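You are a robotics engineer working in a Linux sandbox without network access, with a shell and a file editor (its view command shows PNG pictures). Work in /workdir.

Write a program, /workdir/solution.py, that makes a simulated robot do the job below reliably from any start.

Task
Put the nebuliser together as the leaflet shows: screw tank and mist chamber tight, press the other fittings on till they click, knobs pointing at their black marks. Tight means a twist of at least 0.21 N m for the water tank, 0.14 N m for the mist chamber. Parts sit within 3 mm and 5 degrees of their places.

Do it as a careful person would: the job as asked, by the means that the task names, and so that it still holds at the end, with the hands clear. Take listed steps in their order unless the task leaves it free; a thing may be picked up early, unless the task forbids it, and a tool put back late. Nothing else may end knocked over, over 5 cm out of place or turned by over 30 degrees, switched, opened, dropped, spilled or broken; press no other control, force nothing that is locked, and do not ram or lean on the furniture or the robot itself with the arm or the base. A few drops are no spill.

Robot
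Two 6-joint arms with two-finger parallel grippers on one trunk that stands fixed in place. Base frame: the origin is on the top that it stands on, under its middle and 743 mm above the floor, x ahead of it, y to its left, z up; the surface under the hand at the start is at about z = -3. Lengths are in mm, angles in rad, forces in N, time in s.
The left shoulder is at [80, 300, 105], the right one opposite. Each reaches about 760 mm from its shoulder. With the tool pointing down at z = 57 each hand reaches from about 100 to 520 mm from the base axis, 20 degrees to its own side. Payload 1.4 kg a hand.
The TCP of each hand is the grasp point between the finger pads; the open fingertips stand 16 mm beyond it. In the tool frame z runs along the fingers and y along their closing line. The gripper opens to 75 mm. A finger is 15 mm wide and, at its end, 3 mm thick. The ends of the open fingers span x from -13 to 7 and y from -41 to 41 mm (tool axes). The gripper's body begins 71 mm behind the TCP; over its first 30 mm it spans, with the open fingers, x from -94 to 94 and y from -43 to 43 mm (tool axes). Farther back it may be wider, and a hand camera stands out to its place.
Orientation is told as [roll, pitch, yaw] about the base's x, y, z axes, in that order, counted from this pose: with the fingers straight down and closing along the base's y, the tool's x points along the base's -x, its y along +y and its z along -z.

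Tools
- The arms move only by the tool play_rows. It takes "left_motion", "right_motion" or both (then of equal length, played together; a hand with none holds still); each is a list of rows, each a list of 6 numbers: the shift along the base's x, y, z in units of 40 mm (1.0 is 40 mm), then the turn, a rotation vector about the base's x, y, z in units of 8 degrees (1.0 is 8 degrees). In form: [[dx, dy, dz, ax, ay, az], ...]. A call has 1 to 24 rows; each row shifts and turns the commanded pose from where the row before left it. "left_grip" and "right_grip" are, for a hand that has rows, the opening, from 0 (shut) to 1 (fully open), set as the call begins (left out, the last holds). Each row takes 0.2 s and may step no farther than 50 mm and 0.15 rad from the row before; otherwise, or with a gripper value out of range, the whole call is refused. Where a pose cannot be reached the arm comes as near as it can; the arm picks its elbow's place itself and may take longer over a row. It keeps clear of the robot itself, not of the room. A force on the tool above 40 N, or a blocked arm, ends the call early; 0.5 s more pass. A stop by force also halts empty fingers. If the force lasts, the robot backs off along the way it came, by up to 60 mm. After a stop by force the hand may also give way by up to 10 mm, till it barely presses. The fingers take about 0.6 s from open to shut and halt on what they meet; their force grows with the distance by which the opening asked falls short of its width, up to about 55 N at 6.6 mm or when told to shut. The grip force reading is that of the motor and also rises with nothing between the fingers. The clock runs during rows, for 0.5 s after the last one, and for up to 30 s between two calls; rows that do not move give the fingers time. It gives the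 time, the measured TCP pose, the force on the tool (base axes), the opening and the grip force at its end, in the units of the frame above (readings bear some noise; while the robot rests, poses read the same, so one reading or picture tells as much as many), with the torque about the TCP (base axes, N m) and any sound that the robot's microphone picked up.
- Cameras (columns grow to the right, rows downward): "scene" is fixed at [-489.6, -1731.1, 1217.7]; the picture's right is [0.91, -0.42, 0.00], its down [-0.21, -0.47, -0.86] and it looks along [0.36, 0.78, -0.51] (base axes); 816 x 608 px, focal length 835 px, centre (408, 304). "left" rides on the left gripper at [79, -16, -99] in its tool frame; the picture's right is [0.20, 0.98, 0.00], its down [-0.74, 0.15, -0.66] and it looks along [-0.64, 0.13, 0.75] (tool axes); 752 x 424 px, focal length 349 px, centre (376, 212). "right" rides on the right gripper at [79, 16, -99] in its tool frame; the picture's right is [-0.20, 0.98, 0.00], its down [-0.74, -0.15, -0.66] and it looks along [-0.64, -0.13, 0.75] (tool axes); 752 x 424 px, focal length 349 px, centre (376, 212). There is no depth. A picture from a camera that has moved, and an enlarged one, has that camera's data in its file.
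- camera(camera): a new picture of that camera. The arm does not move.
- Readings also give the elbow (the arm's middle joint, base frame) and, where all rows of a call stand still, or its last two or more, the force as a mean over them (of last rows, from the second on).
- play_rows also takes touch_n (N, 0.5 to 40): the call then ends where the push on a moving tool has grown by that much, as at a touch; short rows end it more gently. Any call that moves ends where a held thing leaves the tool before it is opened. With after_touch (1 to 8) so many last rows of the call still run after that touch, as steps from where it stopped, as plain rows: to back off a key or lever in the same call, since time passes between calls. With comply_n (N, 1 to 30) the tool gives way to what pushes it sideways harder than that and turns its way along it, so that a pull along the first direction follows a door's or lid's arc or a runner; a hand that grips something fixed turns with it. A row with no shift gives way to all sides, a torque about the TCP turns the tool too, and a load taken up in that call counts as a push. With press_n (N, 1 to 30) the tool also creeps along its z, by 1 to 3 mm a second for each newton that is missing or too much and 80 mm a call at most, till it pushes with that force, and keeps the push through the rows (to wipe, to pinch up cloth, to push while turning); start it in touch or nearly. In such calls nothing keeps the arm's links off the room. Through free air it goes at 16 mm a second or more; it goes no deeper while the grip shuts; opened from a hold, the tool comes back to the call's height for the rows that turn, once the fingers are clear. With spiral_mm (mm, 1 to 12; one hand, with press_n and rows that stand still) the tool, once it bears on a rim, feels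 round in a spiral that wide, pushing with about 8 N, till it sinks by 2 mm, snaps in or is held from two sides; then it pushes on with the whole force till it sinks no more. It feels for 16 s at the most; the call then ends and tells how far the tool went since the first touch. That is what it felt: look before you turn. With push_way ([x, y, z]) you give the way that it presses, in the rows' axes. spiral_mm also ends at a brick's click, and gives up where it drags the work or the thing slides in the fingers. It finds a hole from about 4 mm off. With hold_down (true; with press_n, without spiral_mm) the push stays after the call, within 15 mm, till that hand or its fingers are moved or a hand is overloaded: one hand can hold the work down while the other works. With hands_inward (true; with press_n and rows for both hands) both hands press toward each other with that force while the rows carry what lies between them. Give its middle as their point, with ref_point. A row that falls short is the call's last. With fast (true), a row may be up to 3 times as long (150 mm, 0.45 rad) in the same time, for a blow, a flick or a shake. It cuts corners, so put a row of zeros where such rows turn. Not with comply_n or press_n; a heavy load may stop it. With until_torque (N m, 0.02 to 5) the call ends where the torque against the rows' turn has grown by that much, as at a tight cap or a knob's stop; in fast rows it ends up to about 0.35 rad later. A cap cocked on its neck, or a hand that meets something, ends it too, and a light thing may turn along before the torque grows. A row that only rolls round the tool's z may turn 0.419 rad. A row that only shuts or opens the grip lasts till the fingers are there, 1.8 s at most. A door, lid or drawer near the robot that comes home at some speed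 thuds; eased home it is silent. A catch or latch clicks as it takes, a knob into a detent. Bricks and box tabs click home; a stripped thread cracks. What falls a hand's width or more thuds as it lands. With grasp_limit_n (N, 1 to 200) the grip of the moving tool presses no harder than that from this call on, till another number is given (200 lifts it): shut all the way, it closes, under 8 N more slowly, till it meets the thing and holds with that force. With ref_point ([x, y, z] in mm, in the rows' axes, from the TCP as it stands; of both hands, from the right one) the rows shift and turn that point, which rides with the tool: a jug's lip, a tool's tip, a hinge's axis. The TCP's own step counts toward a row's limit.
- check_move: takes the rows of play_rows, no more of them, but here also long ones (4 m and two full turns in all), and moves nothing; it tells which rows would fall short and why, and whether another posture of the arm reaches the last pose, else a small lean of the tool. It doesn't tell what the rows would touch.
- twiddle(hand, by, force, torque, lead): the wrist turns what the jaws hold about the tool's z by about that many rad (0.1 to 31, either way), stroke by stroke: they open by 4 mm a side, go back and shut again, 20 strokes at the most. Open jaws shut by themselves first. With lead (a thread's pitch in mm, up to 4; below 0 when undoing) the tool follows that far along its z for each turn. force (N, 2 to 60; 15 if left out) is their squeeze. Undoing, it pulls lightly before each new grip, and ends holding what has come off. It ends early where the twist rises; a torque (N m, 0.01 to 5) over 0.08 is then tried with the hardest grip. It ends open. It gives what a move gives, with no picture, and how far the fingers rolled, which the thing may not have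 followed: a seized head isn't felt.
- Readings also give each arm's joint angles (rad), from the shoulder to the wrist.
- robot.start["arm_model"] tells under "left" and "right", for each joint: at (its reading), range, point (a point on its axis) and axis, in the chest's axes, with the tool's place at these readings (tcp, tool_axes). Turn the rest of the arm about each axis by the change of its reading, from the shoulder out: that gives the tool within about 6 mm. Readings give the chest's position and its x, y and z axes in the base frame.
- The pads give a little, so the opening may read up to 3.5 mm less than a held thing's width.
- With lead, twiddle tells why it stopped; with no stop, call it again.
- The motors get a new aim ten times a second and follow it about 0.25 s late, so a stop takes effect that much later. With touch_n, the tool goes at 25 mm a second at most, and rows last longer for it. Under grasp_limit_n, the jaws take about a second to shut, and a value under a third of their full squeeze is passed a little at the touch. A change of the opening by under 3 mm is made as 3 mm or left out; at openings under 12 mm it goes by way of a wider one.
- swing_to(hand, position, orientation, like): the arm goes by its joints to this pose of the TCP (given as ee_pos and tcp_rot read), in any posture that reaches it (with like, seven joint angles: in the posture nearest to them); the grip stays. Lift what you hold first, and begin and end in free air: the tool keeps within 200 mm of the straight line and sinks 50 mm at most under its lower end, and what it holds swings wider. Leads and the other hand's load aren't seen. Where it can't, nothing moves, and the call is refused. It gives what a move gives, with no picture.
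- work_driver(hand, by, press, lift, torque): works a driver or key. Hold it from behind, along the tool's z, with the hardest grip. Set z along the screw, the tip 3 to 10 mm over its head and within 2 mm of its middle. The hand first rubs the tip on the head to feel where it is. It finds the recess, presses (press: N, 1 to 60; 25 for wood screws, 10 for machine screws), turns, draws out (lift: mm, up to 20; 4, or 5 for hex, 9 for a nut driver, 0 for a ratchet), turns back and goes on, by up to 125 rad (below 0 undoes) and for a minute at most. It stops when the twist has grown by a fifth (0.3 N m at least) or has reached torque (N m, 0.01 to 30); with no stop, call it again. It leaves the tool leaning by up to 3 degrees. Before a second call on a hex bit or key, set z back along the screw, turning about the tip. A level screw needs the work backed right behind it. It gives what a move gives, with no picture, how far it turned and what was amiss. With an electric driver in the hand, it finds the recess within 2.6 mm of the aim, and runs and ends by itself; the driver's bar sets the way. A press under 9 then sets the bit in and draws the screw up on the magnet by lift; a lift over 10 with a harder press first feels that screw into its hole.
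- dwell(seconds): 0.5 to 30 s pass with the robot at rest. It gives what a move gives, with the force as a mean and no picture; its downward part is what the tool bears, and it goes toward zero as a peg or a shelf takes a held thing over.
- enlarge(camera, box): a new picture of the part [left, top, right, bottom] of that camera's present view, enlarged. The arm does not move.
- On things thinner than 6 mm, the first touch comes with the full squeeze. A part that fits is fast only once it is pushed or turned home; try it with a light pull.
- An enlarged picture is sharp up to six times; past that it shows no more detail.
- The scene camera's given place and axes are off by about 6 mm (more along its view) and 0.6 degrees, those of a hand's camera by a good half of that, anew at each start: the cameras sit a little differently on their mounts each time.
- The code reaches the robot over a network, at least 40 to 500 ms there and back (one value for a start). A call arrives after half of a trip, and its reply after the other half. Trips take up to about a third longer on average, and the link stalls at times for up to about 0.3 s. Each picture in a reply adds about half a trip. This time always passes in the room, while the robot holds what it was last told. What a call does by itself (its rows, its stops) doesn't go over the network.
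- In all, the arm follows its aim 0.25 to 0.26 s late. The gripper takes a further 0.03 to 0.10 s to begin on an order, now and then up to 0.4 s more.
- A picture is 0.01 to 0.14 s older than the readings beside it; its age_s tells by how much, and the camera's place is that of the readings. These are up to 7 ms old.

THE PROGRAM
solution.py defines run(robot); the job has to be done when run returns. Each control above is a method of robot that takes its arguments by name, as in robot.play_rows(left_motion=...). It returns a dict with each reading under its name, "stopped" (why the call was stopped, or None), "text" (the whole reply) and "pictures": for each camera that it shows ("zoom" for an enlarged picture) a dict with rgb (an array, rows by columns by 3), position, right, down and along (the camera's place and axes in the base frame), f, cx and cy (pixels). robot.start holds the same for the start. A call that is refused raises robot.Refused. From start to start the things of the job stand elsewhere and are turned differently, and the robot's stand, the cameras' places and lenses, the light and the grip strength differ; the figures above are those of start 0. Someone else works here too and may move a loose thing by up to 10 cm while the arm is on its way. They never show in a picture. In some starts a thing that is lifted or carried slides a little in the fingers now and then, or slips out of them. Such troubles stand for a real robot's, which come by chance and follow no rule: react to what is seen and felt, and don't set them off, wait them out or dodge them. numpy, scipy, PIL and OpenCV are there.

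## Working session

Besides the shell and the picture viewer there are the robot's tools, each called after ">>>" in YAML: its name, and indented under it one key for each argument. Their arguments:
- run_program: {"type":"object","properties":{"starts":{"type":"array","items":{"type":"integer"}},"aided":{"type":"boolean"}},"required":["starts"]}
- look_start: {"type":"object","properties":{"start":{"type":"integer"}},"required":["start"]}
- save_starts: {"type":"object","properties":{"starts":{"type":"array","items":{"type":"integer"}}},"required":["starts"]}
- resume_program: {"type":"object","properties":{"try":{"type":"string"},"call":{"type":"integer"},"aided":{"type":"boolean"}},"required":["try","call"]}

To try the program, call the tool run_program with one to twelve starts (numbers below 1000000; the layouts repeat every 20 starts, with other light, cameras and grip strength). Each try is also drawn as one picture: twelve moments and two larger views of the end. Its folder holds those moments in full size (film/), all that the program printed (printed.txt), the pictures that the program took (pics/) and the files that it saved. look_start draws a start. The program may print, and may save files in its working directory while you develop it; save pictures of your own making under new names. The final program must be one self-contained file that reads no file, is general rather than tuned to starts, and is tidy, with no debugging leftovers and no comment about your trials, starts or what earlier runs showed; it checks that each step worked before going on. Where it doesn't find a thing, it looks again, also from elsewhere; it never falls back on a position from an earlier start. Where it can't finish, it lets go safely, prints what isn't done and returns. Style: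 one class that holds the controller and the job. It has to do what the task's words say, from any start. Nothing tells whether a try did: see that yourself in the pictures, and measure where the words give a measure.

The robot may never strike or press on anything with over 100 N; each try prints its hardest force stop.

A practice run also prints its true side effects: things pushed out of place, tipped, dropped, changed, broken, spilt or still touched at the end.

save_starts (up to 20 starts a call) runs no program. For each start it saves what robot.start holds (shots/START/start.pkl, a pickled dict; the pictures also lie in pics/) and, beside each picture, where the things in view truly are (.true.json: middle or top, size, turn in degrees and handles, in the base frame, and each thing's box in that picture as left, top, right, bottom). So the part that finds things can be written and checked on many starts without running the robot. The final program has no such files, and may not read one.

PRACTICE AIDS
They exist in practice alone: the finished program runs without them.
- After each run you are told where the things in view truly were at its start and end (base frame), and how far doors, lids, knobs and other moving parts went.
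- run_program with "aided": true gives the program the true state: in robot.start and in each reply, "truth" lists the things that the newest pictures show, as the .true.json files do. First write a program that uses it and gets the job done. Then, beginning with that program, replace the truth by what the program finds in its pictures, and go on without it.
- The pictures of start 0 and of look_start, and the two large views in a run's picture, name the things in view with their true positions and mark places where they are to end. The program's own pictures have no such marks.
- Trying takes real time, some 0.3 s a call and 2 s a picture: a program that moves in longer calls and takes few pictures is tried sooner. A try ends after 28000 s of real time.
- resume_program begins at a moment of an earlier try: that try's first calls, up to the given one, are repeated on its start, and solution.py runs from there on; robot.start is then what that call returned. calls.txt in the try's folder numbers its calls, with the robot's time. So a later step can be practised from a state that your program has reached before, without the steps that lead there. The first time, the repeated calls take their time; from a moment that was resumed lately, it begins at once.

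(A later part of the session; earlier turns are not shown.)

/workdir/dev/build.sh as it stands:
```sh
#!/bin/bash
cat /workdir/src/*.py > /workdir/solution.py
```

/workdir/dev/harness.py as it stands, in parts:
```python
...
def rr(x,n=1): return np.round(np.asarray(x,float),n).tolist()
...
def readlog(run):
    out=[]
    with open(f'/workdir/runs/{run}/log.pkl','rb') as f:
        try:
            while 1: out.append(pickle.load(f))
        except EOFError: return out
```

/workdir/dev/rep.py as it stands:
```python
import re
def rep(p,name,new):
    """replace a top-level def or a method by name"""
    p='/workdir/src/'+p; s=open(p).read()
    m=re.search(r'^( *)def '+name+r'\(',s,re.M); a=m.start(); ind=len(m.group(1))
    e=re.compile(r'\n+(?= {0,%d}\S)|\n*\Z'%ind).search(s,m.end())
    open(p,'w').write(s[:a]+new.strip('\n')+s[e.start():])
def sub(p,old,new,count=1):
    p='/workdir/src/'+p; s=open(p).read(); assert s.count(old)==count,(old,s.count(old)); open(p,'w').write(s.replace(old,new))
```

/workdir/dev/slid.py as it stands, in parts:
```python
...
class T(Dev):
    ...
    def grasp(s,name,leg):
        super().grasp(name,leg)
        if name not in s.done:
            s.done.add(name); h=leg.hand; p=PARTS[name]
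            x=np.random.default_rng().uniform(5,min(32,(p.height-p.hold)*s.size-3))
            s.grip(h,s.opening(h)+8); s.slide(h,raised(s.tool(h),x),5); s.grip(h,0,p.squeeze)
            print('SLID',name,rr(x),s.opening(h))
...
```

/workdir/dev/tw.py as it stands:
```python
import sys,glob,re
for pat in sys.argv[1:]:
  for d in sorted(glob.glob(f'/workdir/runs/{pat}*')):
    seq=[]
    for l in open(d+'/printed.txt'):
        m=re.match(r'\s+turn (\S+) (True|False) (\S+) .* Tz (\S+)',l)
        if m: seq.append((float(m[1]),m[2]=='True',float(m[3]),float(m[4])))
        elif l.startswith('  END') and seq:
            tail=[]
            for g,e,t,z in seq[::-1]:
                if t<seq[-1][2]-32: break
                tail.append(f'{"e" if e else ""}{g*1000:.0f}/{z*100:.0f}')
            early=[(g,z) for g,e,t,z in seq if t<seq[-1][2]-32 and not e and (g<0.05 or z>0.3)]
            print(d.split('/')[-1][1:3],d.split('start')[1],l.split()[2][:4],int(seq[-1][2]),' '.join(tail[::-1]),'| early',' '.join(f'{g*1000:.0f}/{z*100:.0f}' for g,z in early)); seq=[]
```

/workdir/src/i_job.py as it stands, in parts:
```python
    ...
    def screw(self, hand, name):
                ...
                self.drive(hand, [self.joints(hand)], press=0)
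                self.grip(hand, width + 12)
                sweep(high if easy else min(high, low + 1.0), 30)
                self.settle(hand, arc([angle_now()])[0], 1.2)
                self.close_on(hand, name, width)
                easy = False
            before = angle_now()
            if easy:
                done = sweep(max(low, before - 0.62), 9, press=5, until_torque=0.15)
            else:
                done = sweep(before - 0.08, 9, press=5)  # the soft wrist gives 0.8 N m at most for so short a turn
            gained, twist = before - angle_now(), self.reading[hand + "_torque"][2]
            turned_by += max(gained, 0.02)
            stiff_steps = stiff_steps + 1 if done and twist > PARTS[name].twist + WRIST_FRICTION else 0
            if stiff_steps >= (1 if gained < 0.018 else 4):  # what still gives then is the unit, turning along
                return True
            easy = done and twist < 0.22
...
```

```bash
cd /workdir; for r in 039_start98 039_start97 038_start91; do echo == $r; grep -m1 -B16 "END water" runs/$r/printed.txt | grep -v "fit #" | cut -c1-150; done
```

```text
== 039_start98
     turn 0.067 False 294.0 [-0.3, -0.0, 3.0] F [0.9, -2.4, 3.4] Tz 0.12 w 47.6
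   #130 stopped in row 5 (left hand): the torque grew by the amount asked; the commanded pose is now the measured one ['stopped in row 5 (left hand): 
     turn 0.057 True 297.0 [0.2, -0.4, 3.2] F [-1.0, -0.7, 1.5] Tz -0.03 w 47.6
     turn 0.067 False 301.0 [-0.8, 0.2, 2.7] F [2.9, -4.5, 7.0] Tz 0.1 w 47.6
     turn 0.612 True 336.0 [-0.7, 0.1, 2.2] F [0.5, 1.7, 1.2] Tz 0.1 w 47.6
   #134 stopped in row 4 (left hand): the torque grew by the amount asked; the commanded pose is now the measured one ['stopped in row 4 (left hand): 
     turn 0.016 True 337.0 [-0.5, -0.1, 2.9] F [0.2, -0.9, 1.3] Tz 0.01 w 47.6
     turn 0.073 False 341.0 [-0.8, 0.3, 2.2] F [1.6, -3.9, 5.6] Tz 0.08 w 47.6
     turn 0.473 True 368.0 [-0.7, 0.3, 1.6] F [0.0, 3.2, 4.4] Tz 0.17 w 47.6
     turn 0.065 False 372.0 [-2.2, -0.8, 1.6] F [0.2, -2.5, 5.3] Tz 0.21 w 48.1
     turn 0.541 True 403.0 [0.8, 2.2, 1.4] F [1.1, -1.2, 4.4] Tz 0.73 w 48.1
     turn 0.016 False 404.0 [0.9, 2.1, 1.2] F [1.2, 0.3, 6.3] Tz 0.68 w 48.1
  END water tank True off seat [0.3, 0.3, -0.4] yaw 121.0 tilt 0 unit [268.0, -23.0] 29.0 | seen [0.2, 0.0, 0.5] [0.0, -0.5, -0.0]
== 039_start97
     turn 0.614 True 294.0 [1.3, -1.4, 1.1] F [1.9, -2.1, 4.4] Tz 0.16 w 51.7
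     turn 0.609 True 329.0 [1.3, -1.9, 0.7] F [2.0, -3.0, 4.6] Tz 0.14 w 51.7
   #133 stopped in row 4 (left hand): the torque grew by the amount asked; the commanded pose is now the measured one ['stopped in row 4 (left hand): 
     turn 0.027 True 331.0 [-0.1, -2.3, 0.9] F [2.0, -2.3, 0.6] Tz -0.01 w 51.7
     turn 0.077 False 335.0 [0.5, -2.5, 0.3] F [-4.3, 3.8, 1.1] Tz 0.13 w 51.7
     turn 0.613 True 370.0 [-1.2, -2.7, -0.4] F [-3.3, 2.9, 4.4] Tz 0.11 w 51.7
     turn 0.066 False 374.0 [0.9, 1.1, 0.7] F [2.1, -3.0, 7.1] Tz 0.14 w 51.7
   #147 stopped in row 3 (left hand): the torque grew by the amount asked; the commanded pose is now the measured one ['stopped in row 3 (left hand): 
     turn 0.023 True 375.0 [0.8, 0.8, 1.4] F [1.3, -0.3, 0.3] Tz -0.04 w 51.7
     turn 0.067 False 379.0 [1.2, 1.2, 1.2] F [4.7, -7.1, 6.3] Tz 0.16 w 51.7
     turn 0.518 True 409.0 [5.9, 2.9, 0.5] F [2.8, -5.9, 6.4] Tz 1.06 w 51.3
     turn 0.003 False 410.0 [5.9, 2.8, 0.2] F [2.3, -4.5, 8.1] Tz 0.86 w 51.3
  END water tank True off seat [0.1, -0.7, 0.6] yaw -17.0 tilt 0 unit [255.0, 7.0] -173.0 | seen [-0.2, -0.1, 0.4] [-0.2, 0.5, -0.0]
== 038_start91
     turn 0.058 True 190.0 [0.9, 1.2, 2.9] F [-0.1, -0.3, 0.8] Tz 0.01 w 52.1
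     turn 0.075 False 194.0 [1.0, 1.9, 2.2] F [-0.9, 0.6, 3.2] Tz 0.1 w 52.1
     turn 0.336 True 213.0 [1.4, 1.3, 1.6] F [-4.5, 3.8, 3.1] Tz 0.18 w 52.1
     turn 0.073 False 217.0 [-1.4, -0.3, 2.9] F [4.7, -4.1, 6.6] Tz 0.08 w 51.8
     turn 0.614 True 253.0 [-1.4, 0.9, 2.2] F [4.4, -4.2, 5.0] Tz 0.08 w 51.8
   #151 stopped in row 13 (left hand): the torque grew by the amount asked; the commanded pose is now the measured one ['stopped in row 13 (left hand)
     turn 0.275 True 268.0 [-1.0, 1.2, 2.1] F [-0.3, 0.7, -0.8] Tz -0.01 w 51.8
     turn 0.079 False 273.0 [-0.6, 1.4, 1.7] F [3.5, -5.0, 4.5] Tz 0.04 w 51.8
     turn 0.617 True 308.0 [-0.3, 1.8, 1.1] F [1.9, -0.1, 1.4] Tz 0.12 w 51.8
     turn 0.604 True 343.0 [0.6, 1.8, 0.5] F [-0.8, 0.0, 3.4] Tz 0.17 w 51.8
     turn 0.510 True 372.0 [3.7, 5.0, -0.4] F [-6.6, 1.1, 4.8] Tz 1.16 w 51.8
     turn -0.001 False 373.0 [4.1, 4.6, 0.4] F [-0.2, -3.8, 2.9] Tz 1.0 w 51.8
  END water tank True off seat [0.6, -0.3, -0.1] yaw 68.0 tilt 0 unit [355.0, 108.0] 61.0 | seen [0.2, 0.0, 0.5] [-0.1, 0.0, -0.0]
```

```bash
cd /workdir/dev; export OMP_NUM_THREADS=1 OPENBLAS_NUM_THREADS=1; grep -l crack ../runs/*/printed.txt; python - <<'E'
from rep import sub
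sub('i_job.py','before - 0.62','before - 0.45')
E
sed -i 's/if name not in s.done:/if name not in s.done and name not in ("dose cup",):/; s/uniform(5,min(32,(p.height-p.hold)\*s.size-3))/uniform(0.55,1)*min(32,(p.height-p.hold)*s.size-4)/' slid.py; cp slid.py ../solution.py; cat slid.py
```

```text
import sys; sys.path.insert(0,'/workdir/dev')
from harness import *
class T(Dev):
    """each part is once held much higher than is believed"""
    done=set()
    def grasp(s,name,leg):
        super().grasp(name,leg)
        if name not in s.done and name not in ("dose cup",):
            s.done.add(name); h=leg.hand; p=PARTS[name]
            x=np.random.default_rng().uniform(0.55,1)*min(32,(p.height-p.hold)*s.size-4)
            s.grip(h,s.opening(h)+8); s.slide(h,raised(s.tool(h),x),5); s.grip(h,0,p.squeeze)
            print('SLID',name,rr(x),s.opening(h))
    def find_load(s,h,name):
        super().find_load(h,name); print('FOUND',name,s.err(name), rr(s.frame(name)[:3,3]), rr(truepose(s.robot.truth[name])[:3,3]))
def run(robot):
    A=T(robot); t=time.time()
    try: A.assemble()
    except Exception: traceback.print_exc(file=sys.stdout)
    print('real',time.time()-t,'cpu',time.process_time(),' '*2500)
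```

>>> run_program:
  starts: [96,97,98,99]
  aided: true

```text
start 96: the program ran to its end; ended at 1580 s after 737 calls; force stops 0; side effects: none; picture: runs/040_start96/film.png
truly, at the start (base frame, mm): nebuliser unit middle [317.0, 2.0, 28.0], turned 169.0 degrees; dose cup middle [305.0, 222.0, 18.0], turned -99.0 degrees; mist baffle middle [371.0, 269.0, 25.0], turned -99.0 degrees; air filter middle [236.0, -286.0, 13.0], turned -96.0 degrees; water tank middle [437.0, 312.0, 20.0], turned -99.0 degrees; mist chamber middle [324.0, 336.0, 30.0], turned -99.0 degrees; pleated tube middle [419.0, 203.0, 21.0], turned -99.0 degrees; mouthpiece middle [366.0, -233.0, 15.0], turned -96.0 degrees; filter cover middle [255.0, -216.0, 15.0], turned -96.0 degrees; battery pack middle [361.0, -357.0, 24.0], turned -76.0 degrees; timer knob middle [216.0, -356.0, 8.0], turned -71.0 degrees; mist knob middle [288.0, -362.0, 8.0], turned -131.0 degrees; chamber tray middle [370.0, 265.0, 3.0], turned -99.0 degrees; controls tray middle [298.0, -293.0, 2.0], turned -96.0 degrees; nebuliser leaflet middle [575.0, -20.0, 128.0], turned -98.0 degrees
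truly, at the end (base frame, mm): nebuliser unit middle [352.0, 56.0, 28.0], turned 167.0 degrees; dose cup middle [412.0, 42.0, 78.0], turned -135.0 degrees; mist baffle middle [411.0, 42.0, 88.0], turned -135.0 degrees; mist chamber middle [412.0, 42.0, 106.0], turned 97.0 degrees; pleated tube middle [412.0, 42.0, 144.0], turned -120.0 degrees; mouthpiece middle [414.0, 51.0, 168.0], turned 166.0 degrees; battery pack middle [274.0, 45.0, 68.0], turned 167.0 degrees; mist knob middle [289.0, 104.0, 53.0], turned 167.0 degrees; controls tray middle [298.0, -293.0, 2.0], turned -96.0 degrees; chamber tray middle [370.0, 265.0, 3.0], turned -99.0 degrees

start 97: the program ran to its end; ended at 1812 s after 857 calls; force stops 0; side effects: none; picture: runs/040_start97/film.png
truly, at the start (base frame, mm): nebuliser unit middle [257.0, 3.0, 31.0], turned -167.0 degrees; dose cup middle [234.0, 207.0, 21.0], turned -78.0 degrees; mist baffle middle [277.0, 275.0, 28.0], turned -78.0 degrees; air filter middle [354.0, -285.0, 16.0], turned -73.0 degrees; water tank middle [321.0, 338.0, 23.0], turned -78.0 degrees; mist chamber middle [209.0, 319.0, 33.0], turned -78.0 degrees; pleated tube middle [345.0, 232.0, 24.0], turned -78.0 degrees; mouthpiece middle [446.0, -190.0, 18.0], turned -73.0 degrees; filter cover middle [343.0, -217.0, 18.0], turned -73.0 degrees; battery pack middle [488.0, -299.0, 26.0], turned -53.0 degrees; timer knob middle [363.0, -353.0, 11.0], turned -48.0 degrees; mist knob middle [427.0, -331.0, 11.0], turned -108.0 degrees; controls tray middle [410.0, -267.0, 5.0], turned -73.0 degrees; chamber tray middle [278.0, 271.0, 6.0], turned -78.0 degrees; nebuliser leaflet middle [542.0, 141.0, 131.0], turned -77.0 degrees
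truly, at the end (base frame, mm): nebuliser unit middle [233.0, -83.0, 31.0], turned -167.0 degrees; dose cup middle [292.0, -69.0, 80.0], turned -136.0 degrees; mist baffle middle [292.0, -69.0, 90.0], turned -153.0 degrees; mist chamber middle [292.0, -69.0, 108.0], turned 33.0 degrees; pleated tube middle [292.0, -69.0, 145.0], turned -126.0 degrees; mouthpiece middle [290.0, -59.0, 169.0], turned -167.0 degrees; filter cover middle [229.0, -113.0, 62.0], turned -55.0 degrees; battery pack middle [169.0, -127.0, 70.0], turned -167.0 degrees; timer knob middle [215.0, -54.0, 55.0], turned -167.0 degrees; mist knob middle [156.0, -68.0, 55.0], turned -166.0 degrees; chamber tray middle [278.0, 271.0, 6.0], turned -78.0 degrees; controls tray middle [410.0, -267.0, 5.0], turned -73.0 degrees; nebuliser leaflet middle [542.0, 141.0, 131.0], turned -77.0 degrees

start 98: the program ran to its end; ended at 1547 s after 799 calls; force stops 0; side effects: none; picture: runs/040_start98/film.png
truly, at the start (base frame, mm): nebuliser unit middle [261.0, -18.0, 26.0], turned 38.0 degrees; dose cup middle [218.0, 240.0, 16.0], turned -76.0 degrees; mist baffle middle [260.0, 309.0, 23.0], turned -76.0 degrees; air filter middle [318.0, -264.0, 11.0], turned -78.0 degrees; water tank middle [303.0, 373.0, 17.0], turned -76.0 degrees; mist chamber middle [192.0, 351.0, 28.0], turned -76.0 degrees; pleated tube middle [329.0, 267.0, 19.0], turned -76.0 degrees; mouthpiece middle [420.0, -178.0, 13.0], turned -78.0 degrees; filter cover middle [314.0, -195.0, 13.0], turned -78.0 degrees; battery pack middle [452.0, -292.0, 21.0], turned -58.0 degrees; timer knob middle [321.0, -334.0, 6.0], turned -53.0 degrees; mist knob middle [387.0, -318.0, 6.0], turned -113.0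 degrees; controls tray middle [376.0, -252.0, 0.0], turned -78.0 degrees; chamber tray middle [261.0, 304.0, 1.0], turned -76.0 degrees; nebuliser leaflet middle [548.0, 97.0, 126.0], turned -76.0 degrees
truly, at the end (base frame, mm): nebuliser unit middle [260.0, -18.0, 26.0], turned 38.0 degrees; dose cup middle [213.0, -55.0, 75.0], turned -166.0 degrees; mist baffle middle [213.0, -55.0, 85.0], turned 178.0 degrees; mist chamber middle [213.0, -56.0, 102.0], turned -12.0 degrees; pleated tube middle [213.0, -56.0, 140.0], turned -151.0 degrees; mouthpiece middle [219.0, -64.0, 164.0], turned 38.0 degrees; filter cover middle [252.0, 11.0, 57.0], turned -49.0 degrees; battery pack middle [299.0, 48.0, 65.0], turned 38.0 degrees; timer knob middle [289.0, -37.0, 50.0], turned 40.0 degrees; mist knob middle [337.0, 1.0, 50.0], turned 39.0 degrees; chamber tray middle [262.0, 304.0, 1.0], turned -76.0 degrees; controls tray middle [376.0, -252.0, 0.0], turned -78.0 degrees; nebuliser leaflet middle [548.0, 97.0, 126.0], turned -76.0 degrees

start 99: the program ran to its end; ended at 1338 s after 640 calls; force stops 0; side effects: none; picture: runs/040_start99/film.png
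truly, at the start (base frame, mm): nebuliser unit middle [277.0, -107.0, 24.0], turned 49.0 degrees; dose cup middle [214.0, 127.0, 14.0], turned -78.0 degrees; mist baffle middle [260.0, 197.0, 21.0], turned -78.0 degrees; air filter middle [326.0, -384.0, 9.0], turned -77.0 degrees; water tank middle [307.0, 262.0, 16.0], turned -78.0 degrees; mist chamber middle [190.0, 243.0, 26.0], turned -78.0 degrees; pleated tube middle [329.0, 151.0, 17.0], turned -78.0 degrees; mouthpiece middle [428.0, -295.0, 11.0], turned -77.0 degrees; filter cover middle [321.0, -314.0, 11.0], turned -77.0 degrees; battery pack middle [463.0, -409.0, 20.0], turned -57.0 degrees; timer knob middle [330.0, -455.0, 4.0], turned -52.0 degrees; mist knob middle [398.0, -437.0, 4.0], turned -112.0 degrees; controls tray middle [385.0, -371.0, -2.0], turned -77.0 degrees; chamber tray middle [261.0, 192.0, -1.0], turned -78.0 degrees; nebuliser leaflet middle [557.0, -50.0, 124.0], turned -77.0 degrees
truly, at the end (base frame, mm): nebuliser unit middle [275.0, -107.0, 24.0], turned 49.0 degrees; dose cup middle [234.0, -155.0, 75.0], turned -117.0 degrees; mist baffle middle [235.0, -155.0, 86.0], turned -132.0 degrees; water tank middle [234.0, -154.0, 61.0], turned -139.0 degrees; mist chamber middle [234.0, -154.0, 104.0], turned 17.0 degrees; pleated tube middle [234.0, -154.0, 142.0], turned -104.0 degrees; mouthpiece middle [242.0, -161.0, 168.0], turned 50.0 degrees; filter cover middle [261.0, -79.0, 56.0], turned -73.0 degrees; battery pack middle [302.0, -31.0, 65.0], turned 49.0 degrees; timer knob middle [308.0, -120.0, 50.0], turned 49.0 degrees; mist knob middle [350.0, -72.0, 50.0], turned 51.0 degrees; chamber tray middle [261.0, 192.0, -1.0], turned -78.0 degrees; controls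 tray middle [385.0, -371.0, -2.0], turned -77.0 degrees
```

```bash
cd /workdir; export OMP_NUM_THREADS=1 OPENBLAS_NUM_THREADS=1; for s in 96 97 98 99; do echo == $s; grep -h "SLID\|FOUND\|END\|^Stopped\|^[a-z][a-z ]*: \|Traceback" runs/040_start$s/printed.txt | sed 's/| seen.*//' | cut -c1-140; done; python dev/tw.py 040 | cut -c1-200
```

```text
== 96
SLID water tank 15.0 52.1
  END water tank True off seat [-0.1, 0.1, 0.5] yaw 97.0 tilt 0 unit [352.0, 55.0] 167.0 
  END dose cup True off seat [1.1, -0.6, 1.1] yaw 58.0 tilt 0 unit [352.0, 55.0] 167.0 
SLID mist baffle 9.1 10.2
  END mist baffle True off seat [1.1, -0.6, 0.2] yaw 58.0 tilt 0 unit [352.0, 55.0] 167.0 
SLID mist chamber 19.6 55.8
  END mist chamber True off seat [-0.1, 0.1, 1.3] yaw -70.0 tilt 0 unit [352.0, 56.0] 167.0 
SLID air filter 6.5 20.8
  END air filter True off seat [0.2, 0.6, -0.0] yaw -149.0 tilt 0 unit [352.0, 56.0] 167.0 
SLID battery pack 15.1 24.2
  END battery pack True off seat [0.5, -0.6, 0.5] yaw -0.0 tilt 1 unit [352.0, 56.0] 167.0 
SLID filter cover 15.6 41.2
  END filter cover True off seat [0.2, 0.6, -0.0] yaw 113.0 tilt 0 unit [352.0, 56.0] 167.0 
SLID timer knob 7.7 25.4
  END timer knob False off seat [-113.8, 451.6, -46.1] yaw -108.0 tilt 0 unit [352.0, 56.0] 167.0 
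  END timer knob True off seat [-1.0, 0.2, 0.7] yaw -1.0 tilt 0 unit [352.0, 56.0] 167.0 
SLID mist knob 8.8 25.4
  END mist knob True off seat [-0.9, 0.1, 0.7] yaw -0.0 tilt 0 unit [352.0, 56.0] 167.0 
SLID pleated tube 16.6 20.1
  END pleated tube True off seat [-0.4, 1.2, 0.2] yaw 73.0 tilt 0 unit [352.0, 56.0] 167.0 
SLID mouthpiece 15.7 27.0
  END mouthpiece False off seat [-21.9, 293.4, -159.8] yaw 13.0 tilt 0 unit [352.0, 56.0] 167.0 
  END mouthpiece True off seat [0.1, 1.2, -0.6] yaw -1.0 tilt 0 unit [352.0, 56.0] 167.0 
== 97
SLID water tank 11.7 51.3
  END water tank True off seat [0.0, 0.7, 0.6] yaw -24.0 tilt 0 unit [233.0, -83.0] -166.0 
  END dose cup True off seat [-0.2, -0.3, 0.5] yaw 28.0 tilt 0 unit [233.0, -83.0] -166.0 
SLID mist baffle 7.3 9.9
  END mist baffle True off seat [-0.5, -1.3, 0.1] yaw 11.0 tilt 0 unit [233.0, -83.0] -166.0 
SLID mist chamber 30.6 19.4
mist chamber: the mist chamber doesn't sit in the fingers as it should
FOUND mist chamber [-1.6, 1.5, 0.5, 2.0, 2] [215.8, 317.0, 58.7] [218.0, 320.0, 59.5]
  END mist chamber True off seat [-0.8, 0.9, 0.8] yaw -160.0 tilt 0 unit [233.0, -82.0] -167.0 
SLID air filter 5.0 21.3
  END air filter True off seat [-0.3, 1.9, 0.1] yaw 129.0 tilt 0 unit [233.0, -82.0] -167.0 
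SLID battery pack 16.9 46.4
  END battery pack False off seat [-145.0, 205.7, -46.3] yaw 17.0 tilt 0 unit [233.0, -82.0] -167.0 
  END battery pack True off seat [0.2, 0.0, 1.2] yaw 0.0 tilt 1 unit [233.0, -83.0] -167.0 
SLID filter cover 14.6 40.7
  END filter cover True off seat [-0.8, -0.1, 0.6] yaw 112.0 tilt 0 unit [233.0, -83.0] -167.0 
SLID timer knob 5.3 25.5
  END timer knob True off seat [-0.4, -0.1, -0.2] yaw 0.0 tilt 0 unit [233.0, -83.0] -167.0 
SLID mist knob 5.0 25.5
  END mist knob True off seat [-0.4, 0.3, -0.2] yaw 1.0 tilt 0 unit [233.0, -83.0] -167.0 
SLID pleated tube 21.2 19.4
  END pleated tube True off seat [0.0, -0.4, -0.6] yaw 41.0 tilt 0 unit [233.0, -83.0] -167.0 
SLID mouthpiece 20.9 0.0
mouthpiece: the mouthpiece doesn't sit in the fingers as it should
  END mouthpiece False off seat [-2.5, -294.5, -160.3] yaw 108.0 tilt 0 unit [233.0, -83.0] -167.0 
  END mouthpiece True off seat [-0.3, -0.5, -1.0] yaw 0.0 tilt 0 unit [233.0, -83.0] -167.0 
== 98
SLID water tank 13.9 51.0
  END water tank True off seat [-0.6, -0.4, -0.4] yaw 121.0 tilt 0 unit [261.0, -18.0] 38.0 
  END dose cup True off seat [-0.8, 1.1, 0.5] yaw 155.0 tilt 0 unit [261.0, -18.0] 38.0 
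SLID mist baffle 8.9 9.9
  END mist baffle True off seat [-0.1, 1.9, 0.1] yaw 140.0 tilt 0 unit [261.0, -18.0] 38.0 
SLID mist chamber 30.8 19.2
mist chamber: the mist chamber doesn't sit in the fingers as it should
FOUND mist chamber [0.3, 0.4, 0.3, 0.1, 0] [193.5, 348.2, 51.5] [195.0, 352.0, 51.5]
  END mist chamber True off seat [0.2, -1.1, -0.2] yaw -50.0 tilt 0 unit [260.0, -18.0] 38.0 
air filter: the air filter isn't where it was
SLID air filter 5.3 20.0
  END air filter True off seat [-0.6, -0.0, -0.9] yaw -136.0 tilt 0 unit [260.0, -18.0] 38.0 
SLID battery pack 16.5 23.7
  END battery pack True off seat [-0.7, -0.5, 0.1] yaw 0.0 tilt 1 unit [260.0, -18.0] 38.0 
SLID filter cover 11.1 40.6
  END filter cover True off seat [0.2, -0.7, 0.6] yaw -87.0 tilt 0 unit [260.0, -18.0] 38.0 
SLID timer knob 8.5 25.2
  END timer knob True off seat [-0.2, -0.6, -0.2] yaw 2.0 tilt 0 unit [260.0, -18.0] 38.0 
SLID mist knob 8.4 25.5
  END mist knob True off seat [0.4, -0.2, -0.2] yaw 1.0 tilt 0 unit [260.0, -18.0] 38.0 
SLID pleated tube 19.3 19.8
  END pleated tube True off seat [0.2, -1.1, -0.6] yaw 171.0 tilt 1 unit [260.0, -18.0] 38.0 
SLID mouthpiece 18.5 26.5
  END mouthpiece False off seat [-10.8, -181.1, -160.3] yaw -37.0 tilt 0 unit [260.0, -18.0] 38.0 
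  END mouthpiece True off seat [0.0, -1.0, -1.0] yaw 0.0 tilt 0 unit [260.0, -18.0] 38.0 
== 99
SLID water tank 16.8 49.8
  END water tank True off seat [-0.2, -0.6, 0.9] yaw 172.0 tilt 0 unit [276.0, -106.0] 49.0 
  END dose cup True off seat [-0.9, 0.2, 1.2] yaw -176.0 tilt 0 unit [276.0, -106.0] 49.0 
SLID mist baffle 7.0 10.4
  END mist baffle True off seat [0.5, 0.1, 1.2] yaw 162.0 tilt 0 unit [276.0, -106.0] 49.0 
SLID mist chamber 23.2 57.0
  END mist chamber True off seat [0.5, 0.1, 1.5] yaw -32.0 tilt 0 unit [275.0, -107.0] 49.0 
SLID air filter 6.2 21.6
  END air filter True off seat [0.2, -0.6, 0.4] yaw -55.0 tilt 0 unit [275.0, -107.0] 49.0 
SLID battery pack 13.0 24.6
  END battery pack True off seat [0.4, 0.0, 0.9] yaw 0.0 tilt 1 unit [275.0, -107.0] 49.0 
SLID filter cover 15.5 0.0
filter cover: the filter cover doesn't sit in the fingers as it should
  END filter cover True off seat [0.2, -0.6, 0.9] yaw -122.0 tilt 0 unit [275.0, -107.0] 49.0 
SLID timer knob 8.8 25.6
  END timer knob True off seat [0.0, -0.0, 1.1] yaw 0.0 tilt 0 unit [275.0, -107.0] 49.0 
SLID mist knob 9.1 26.0
  END mist knob True off seat [1.0, -0.2, 1.1] yaw 2.0 tilt 0 unit [275.0, -107.0] 49.0 
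SLID pleated tube 23.4 19.8
  END pleated tube True off seat [0.5, 0.1, 0.8] yaw -153.0 tilt 1 unit [275.0, -107.0] 49.0 
SLID mouthpiece 16.8 27.2
  END mouthpiece False off seat [197.5, 202.4, -159.4] yaw -49.0 tilt 0 unit [275.0, -107.0] 49.0 
  END mouthpiece True off seat [0.3, -0.0, 0.4] yaw 1.0 tilt 1 unit [275.0, -107.0] 49.0 
40 96 tank 323 e429/20 e401/51 33/50 3/78 | early 
40 96 cham 468 e439/15 e420/42 7/77 | early 
40 97 tank 398 e428/25 53/29 48/32 47/40 45/38 36/40 33/48 40/42 13/72 | early 
40 97 cham 574 e420/30 56/29 45/29 36/58 9/84 | early 
40 98 tank 388 e440/22 56/34 56/33 47/38 45/39 43/45 42/45 38/48 3/82 | early 
40 98 cham 615 e255/1 73/13 e421/43 8/70 | early 
40 99 tank 343 e422/-5 50/29 47/34 46/37 42/44 36/44 37/43 39/44 12/70 | early 
40 99 cham 564 e427/30 53/34 55/28 24/72 3/93 | early 
```

```bash
cd /workdir/dev; export OMP_NUM_THREADS=1 OPENBLAS_NUM_THREADS=1; python - <<'E'
from harness import *
for r in ('040_start96','040_start97'):
    last=None
    for e in readlog(r):
        if e['kind']=='pic' and 'unit' in e['truth']:
            c=np.array(e['truth']['unit']['centre'][:2])
            if last is None or norm(c-last)>3: print(r,e['n'],c,e['snap']['reading']['time_s'],[rr(e['snap']['reading'][h+'_ee_pos'],0) for h in HANDS]); last=c
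E
cd ..; cp -r src old/src_ctx9; bash dev/build.sh; python -m pyflakes solution.py 2>&1 | head; python -c "import ast;ast.parse(open('solution.py').read())"; wc solution.py; awk 'length>120' solution.py; grep -n "open(\|truth\|pickle\|sys\.\|print(" solution.py
```

```text
040_start96 3 [317.   2.] 4.4 [[218.0, 115.0, 178.0], [399.0, -294.0, 120.0]]
040_start96 12 [350.  53.] 26.8 [[318.0, 72.0, 122.0], [258.0, -301.0, 265.0]]
040_start96 347 [352.  56.] 790.0 [[397.0, 49.0, 184.0], [284.0, -310.0, 151.0]]
040_start97 3 [257.   3.] 4.4 [[220.0, 112.0, 179.0], [398.0, -294.0, 121.0]]
040_start97 9 [233. -83.] 20.3 [[265.0, 76.0, 127.0], [398.0, -294.0, 121.0]]
python3.13: No module named pyflakes
 1684 10399 87407 solution.py
1663:                print(f"{name}: {setback}")
1675:            print(f"Stopped: {setback}. Not fitted: {', '.join(to_do)}.")
```

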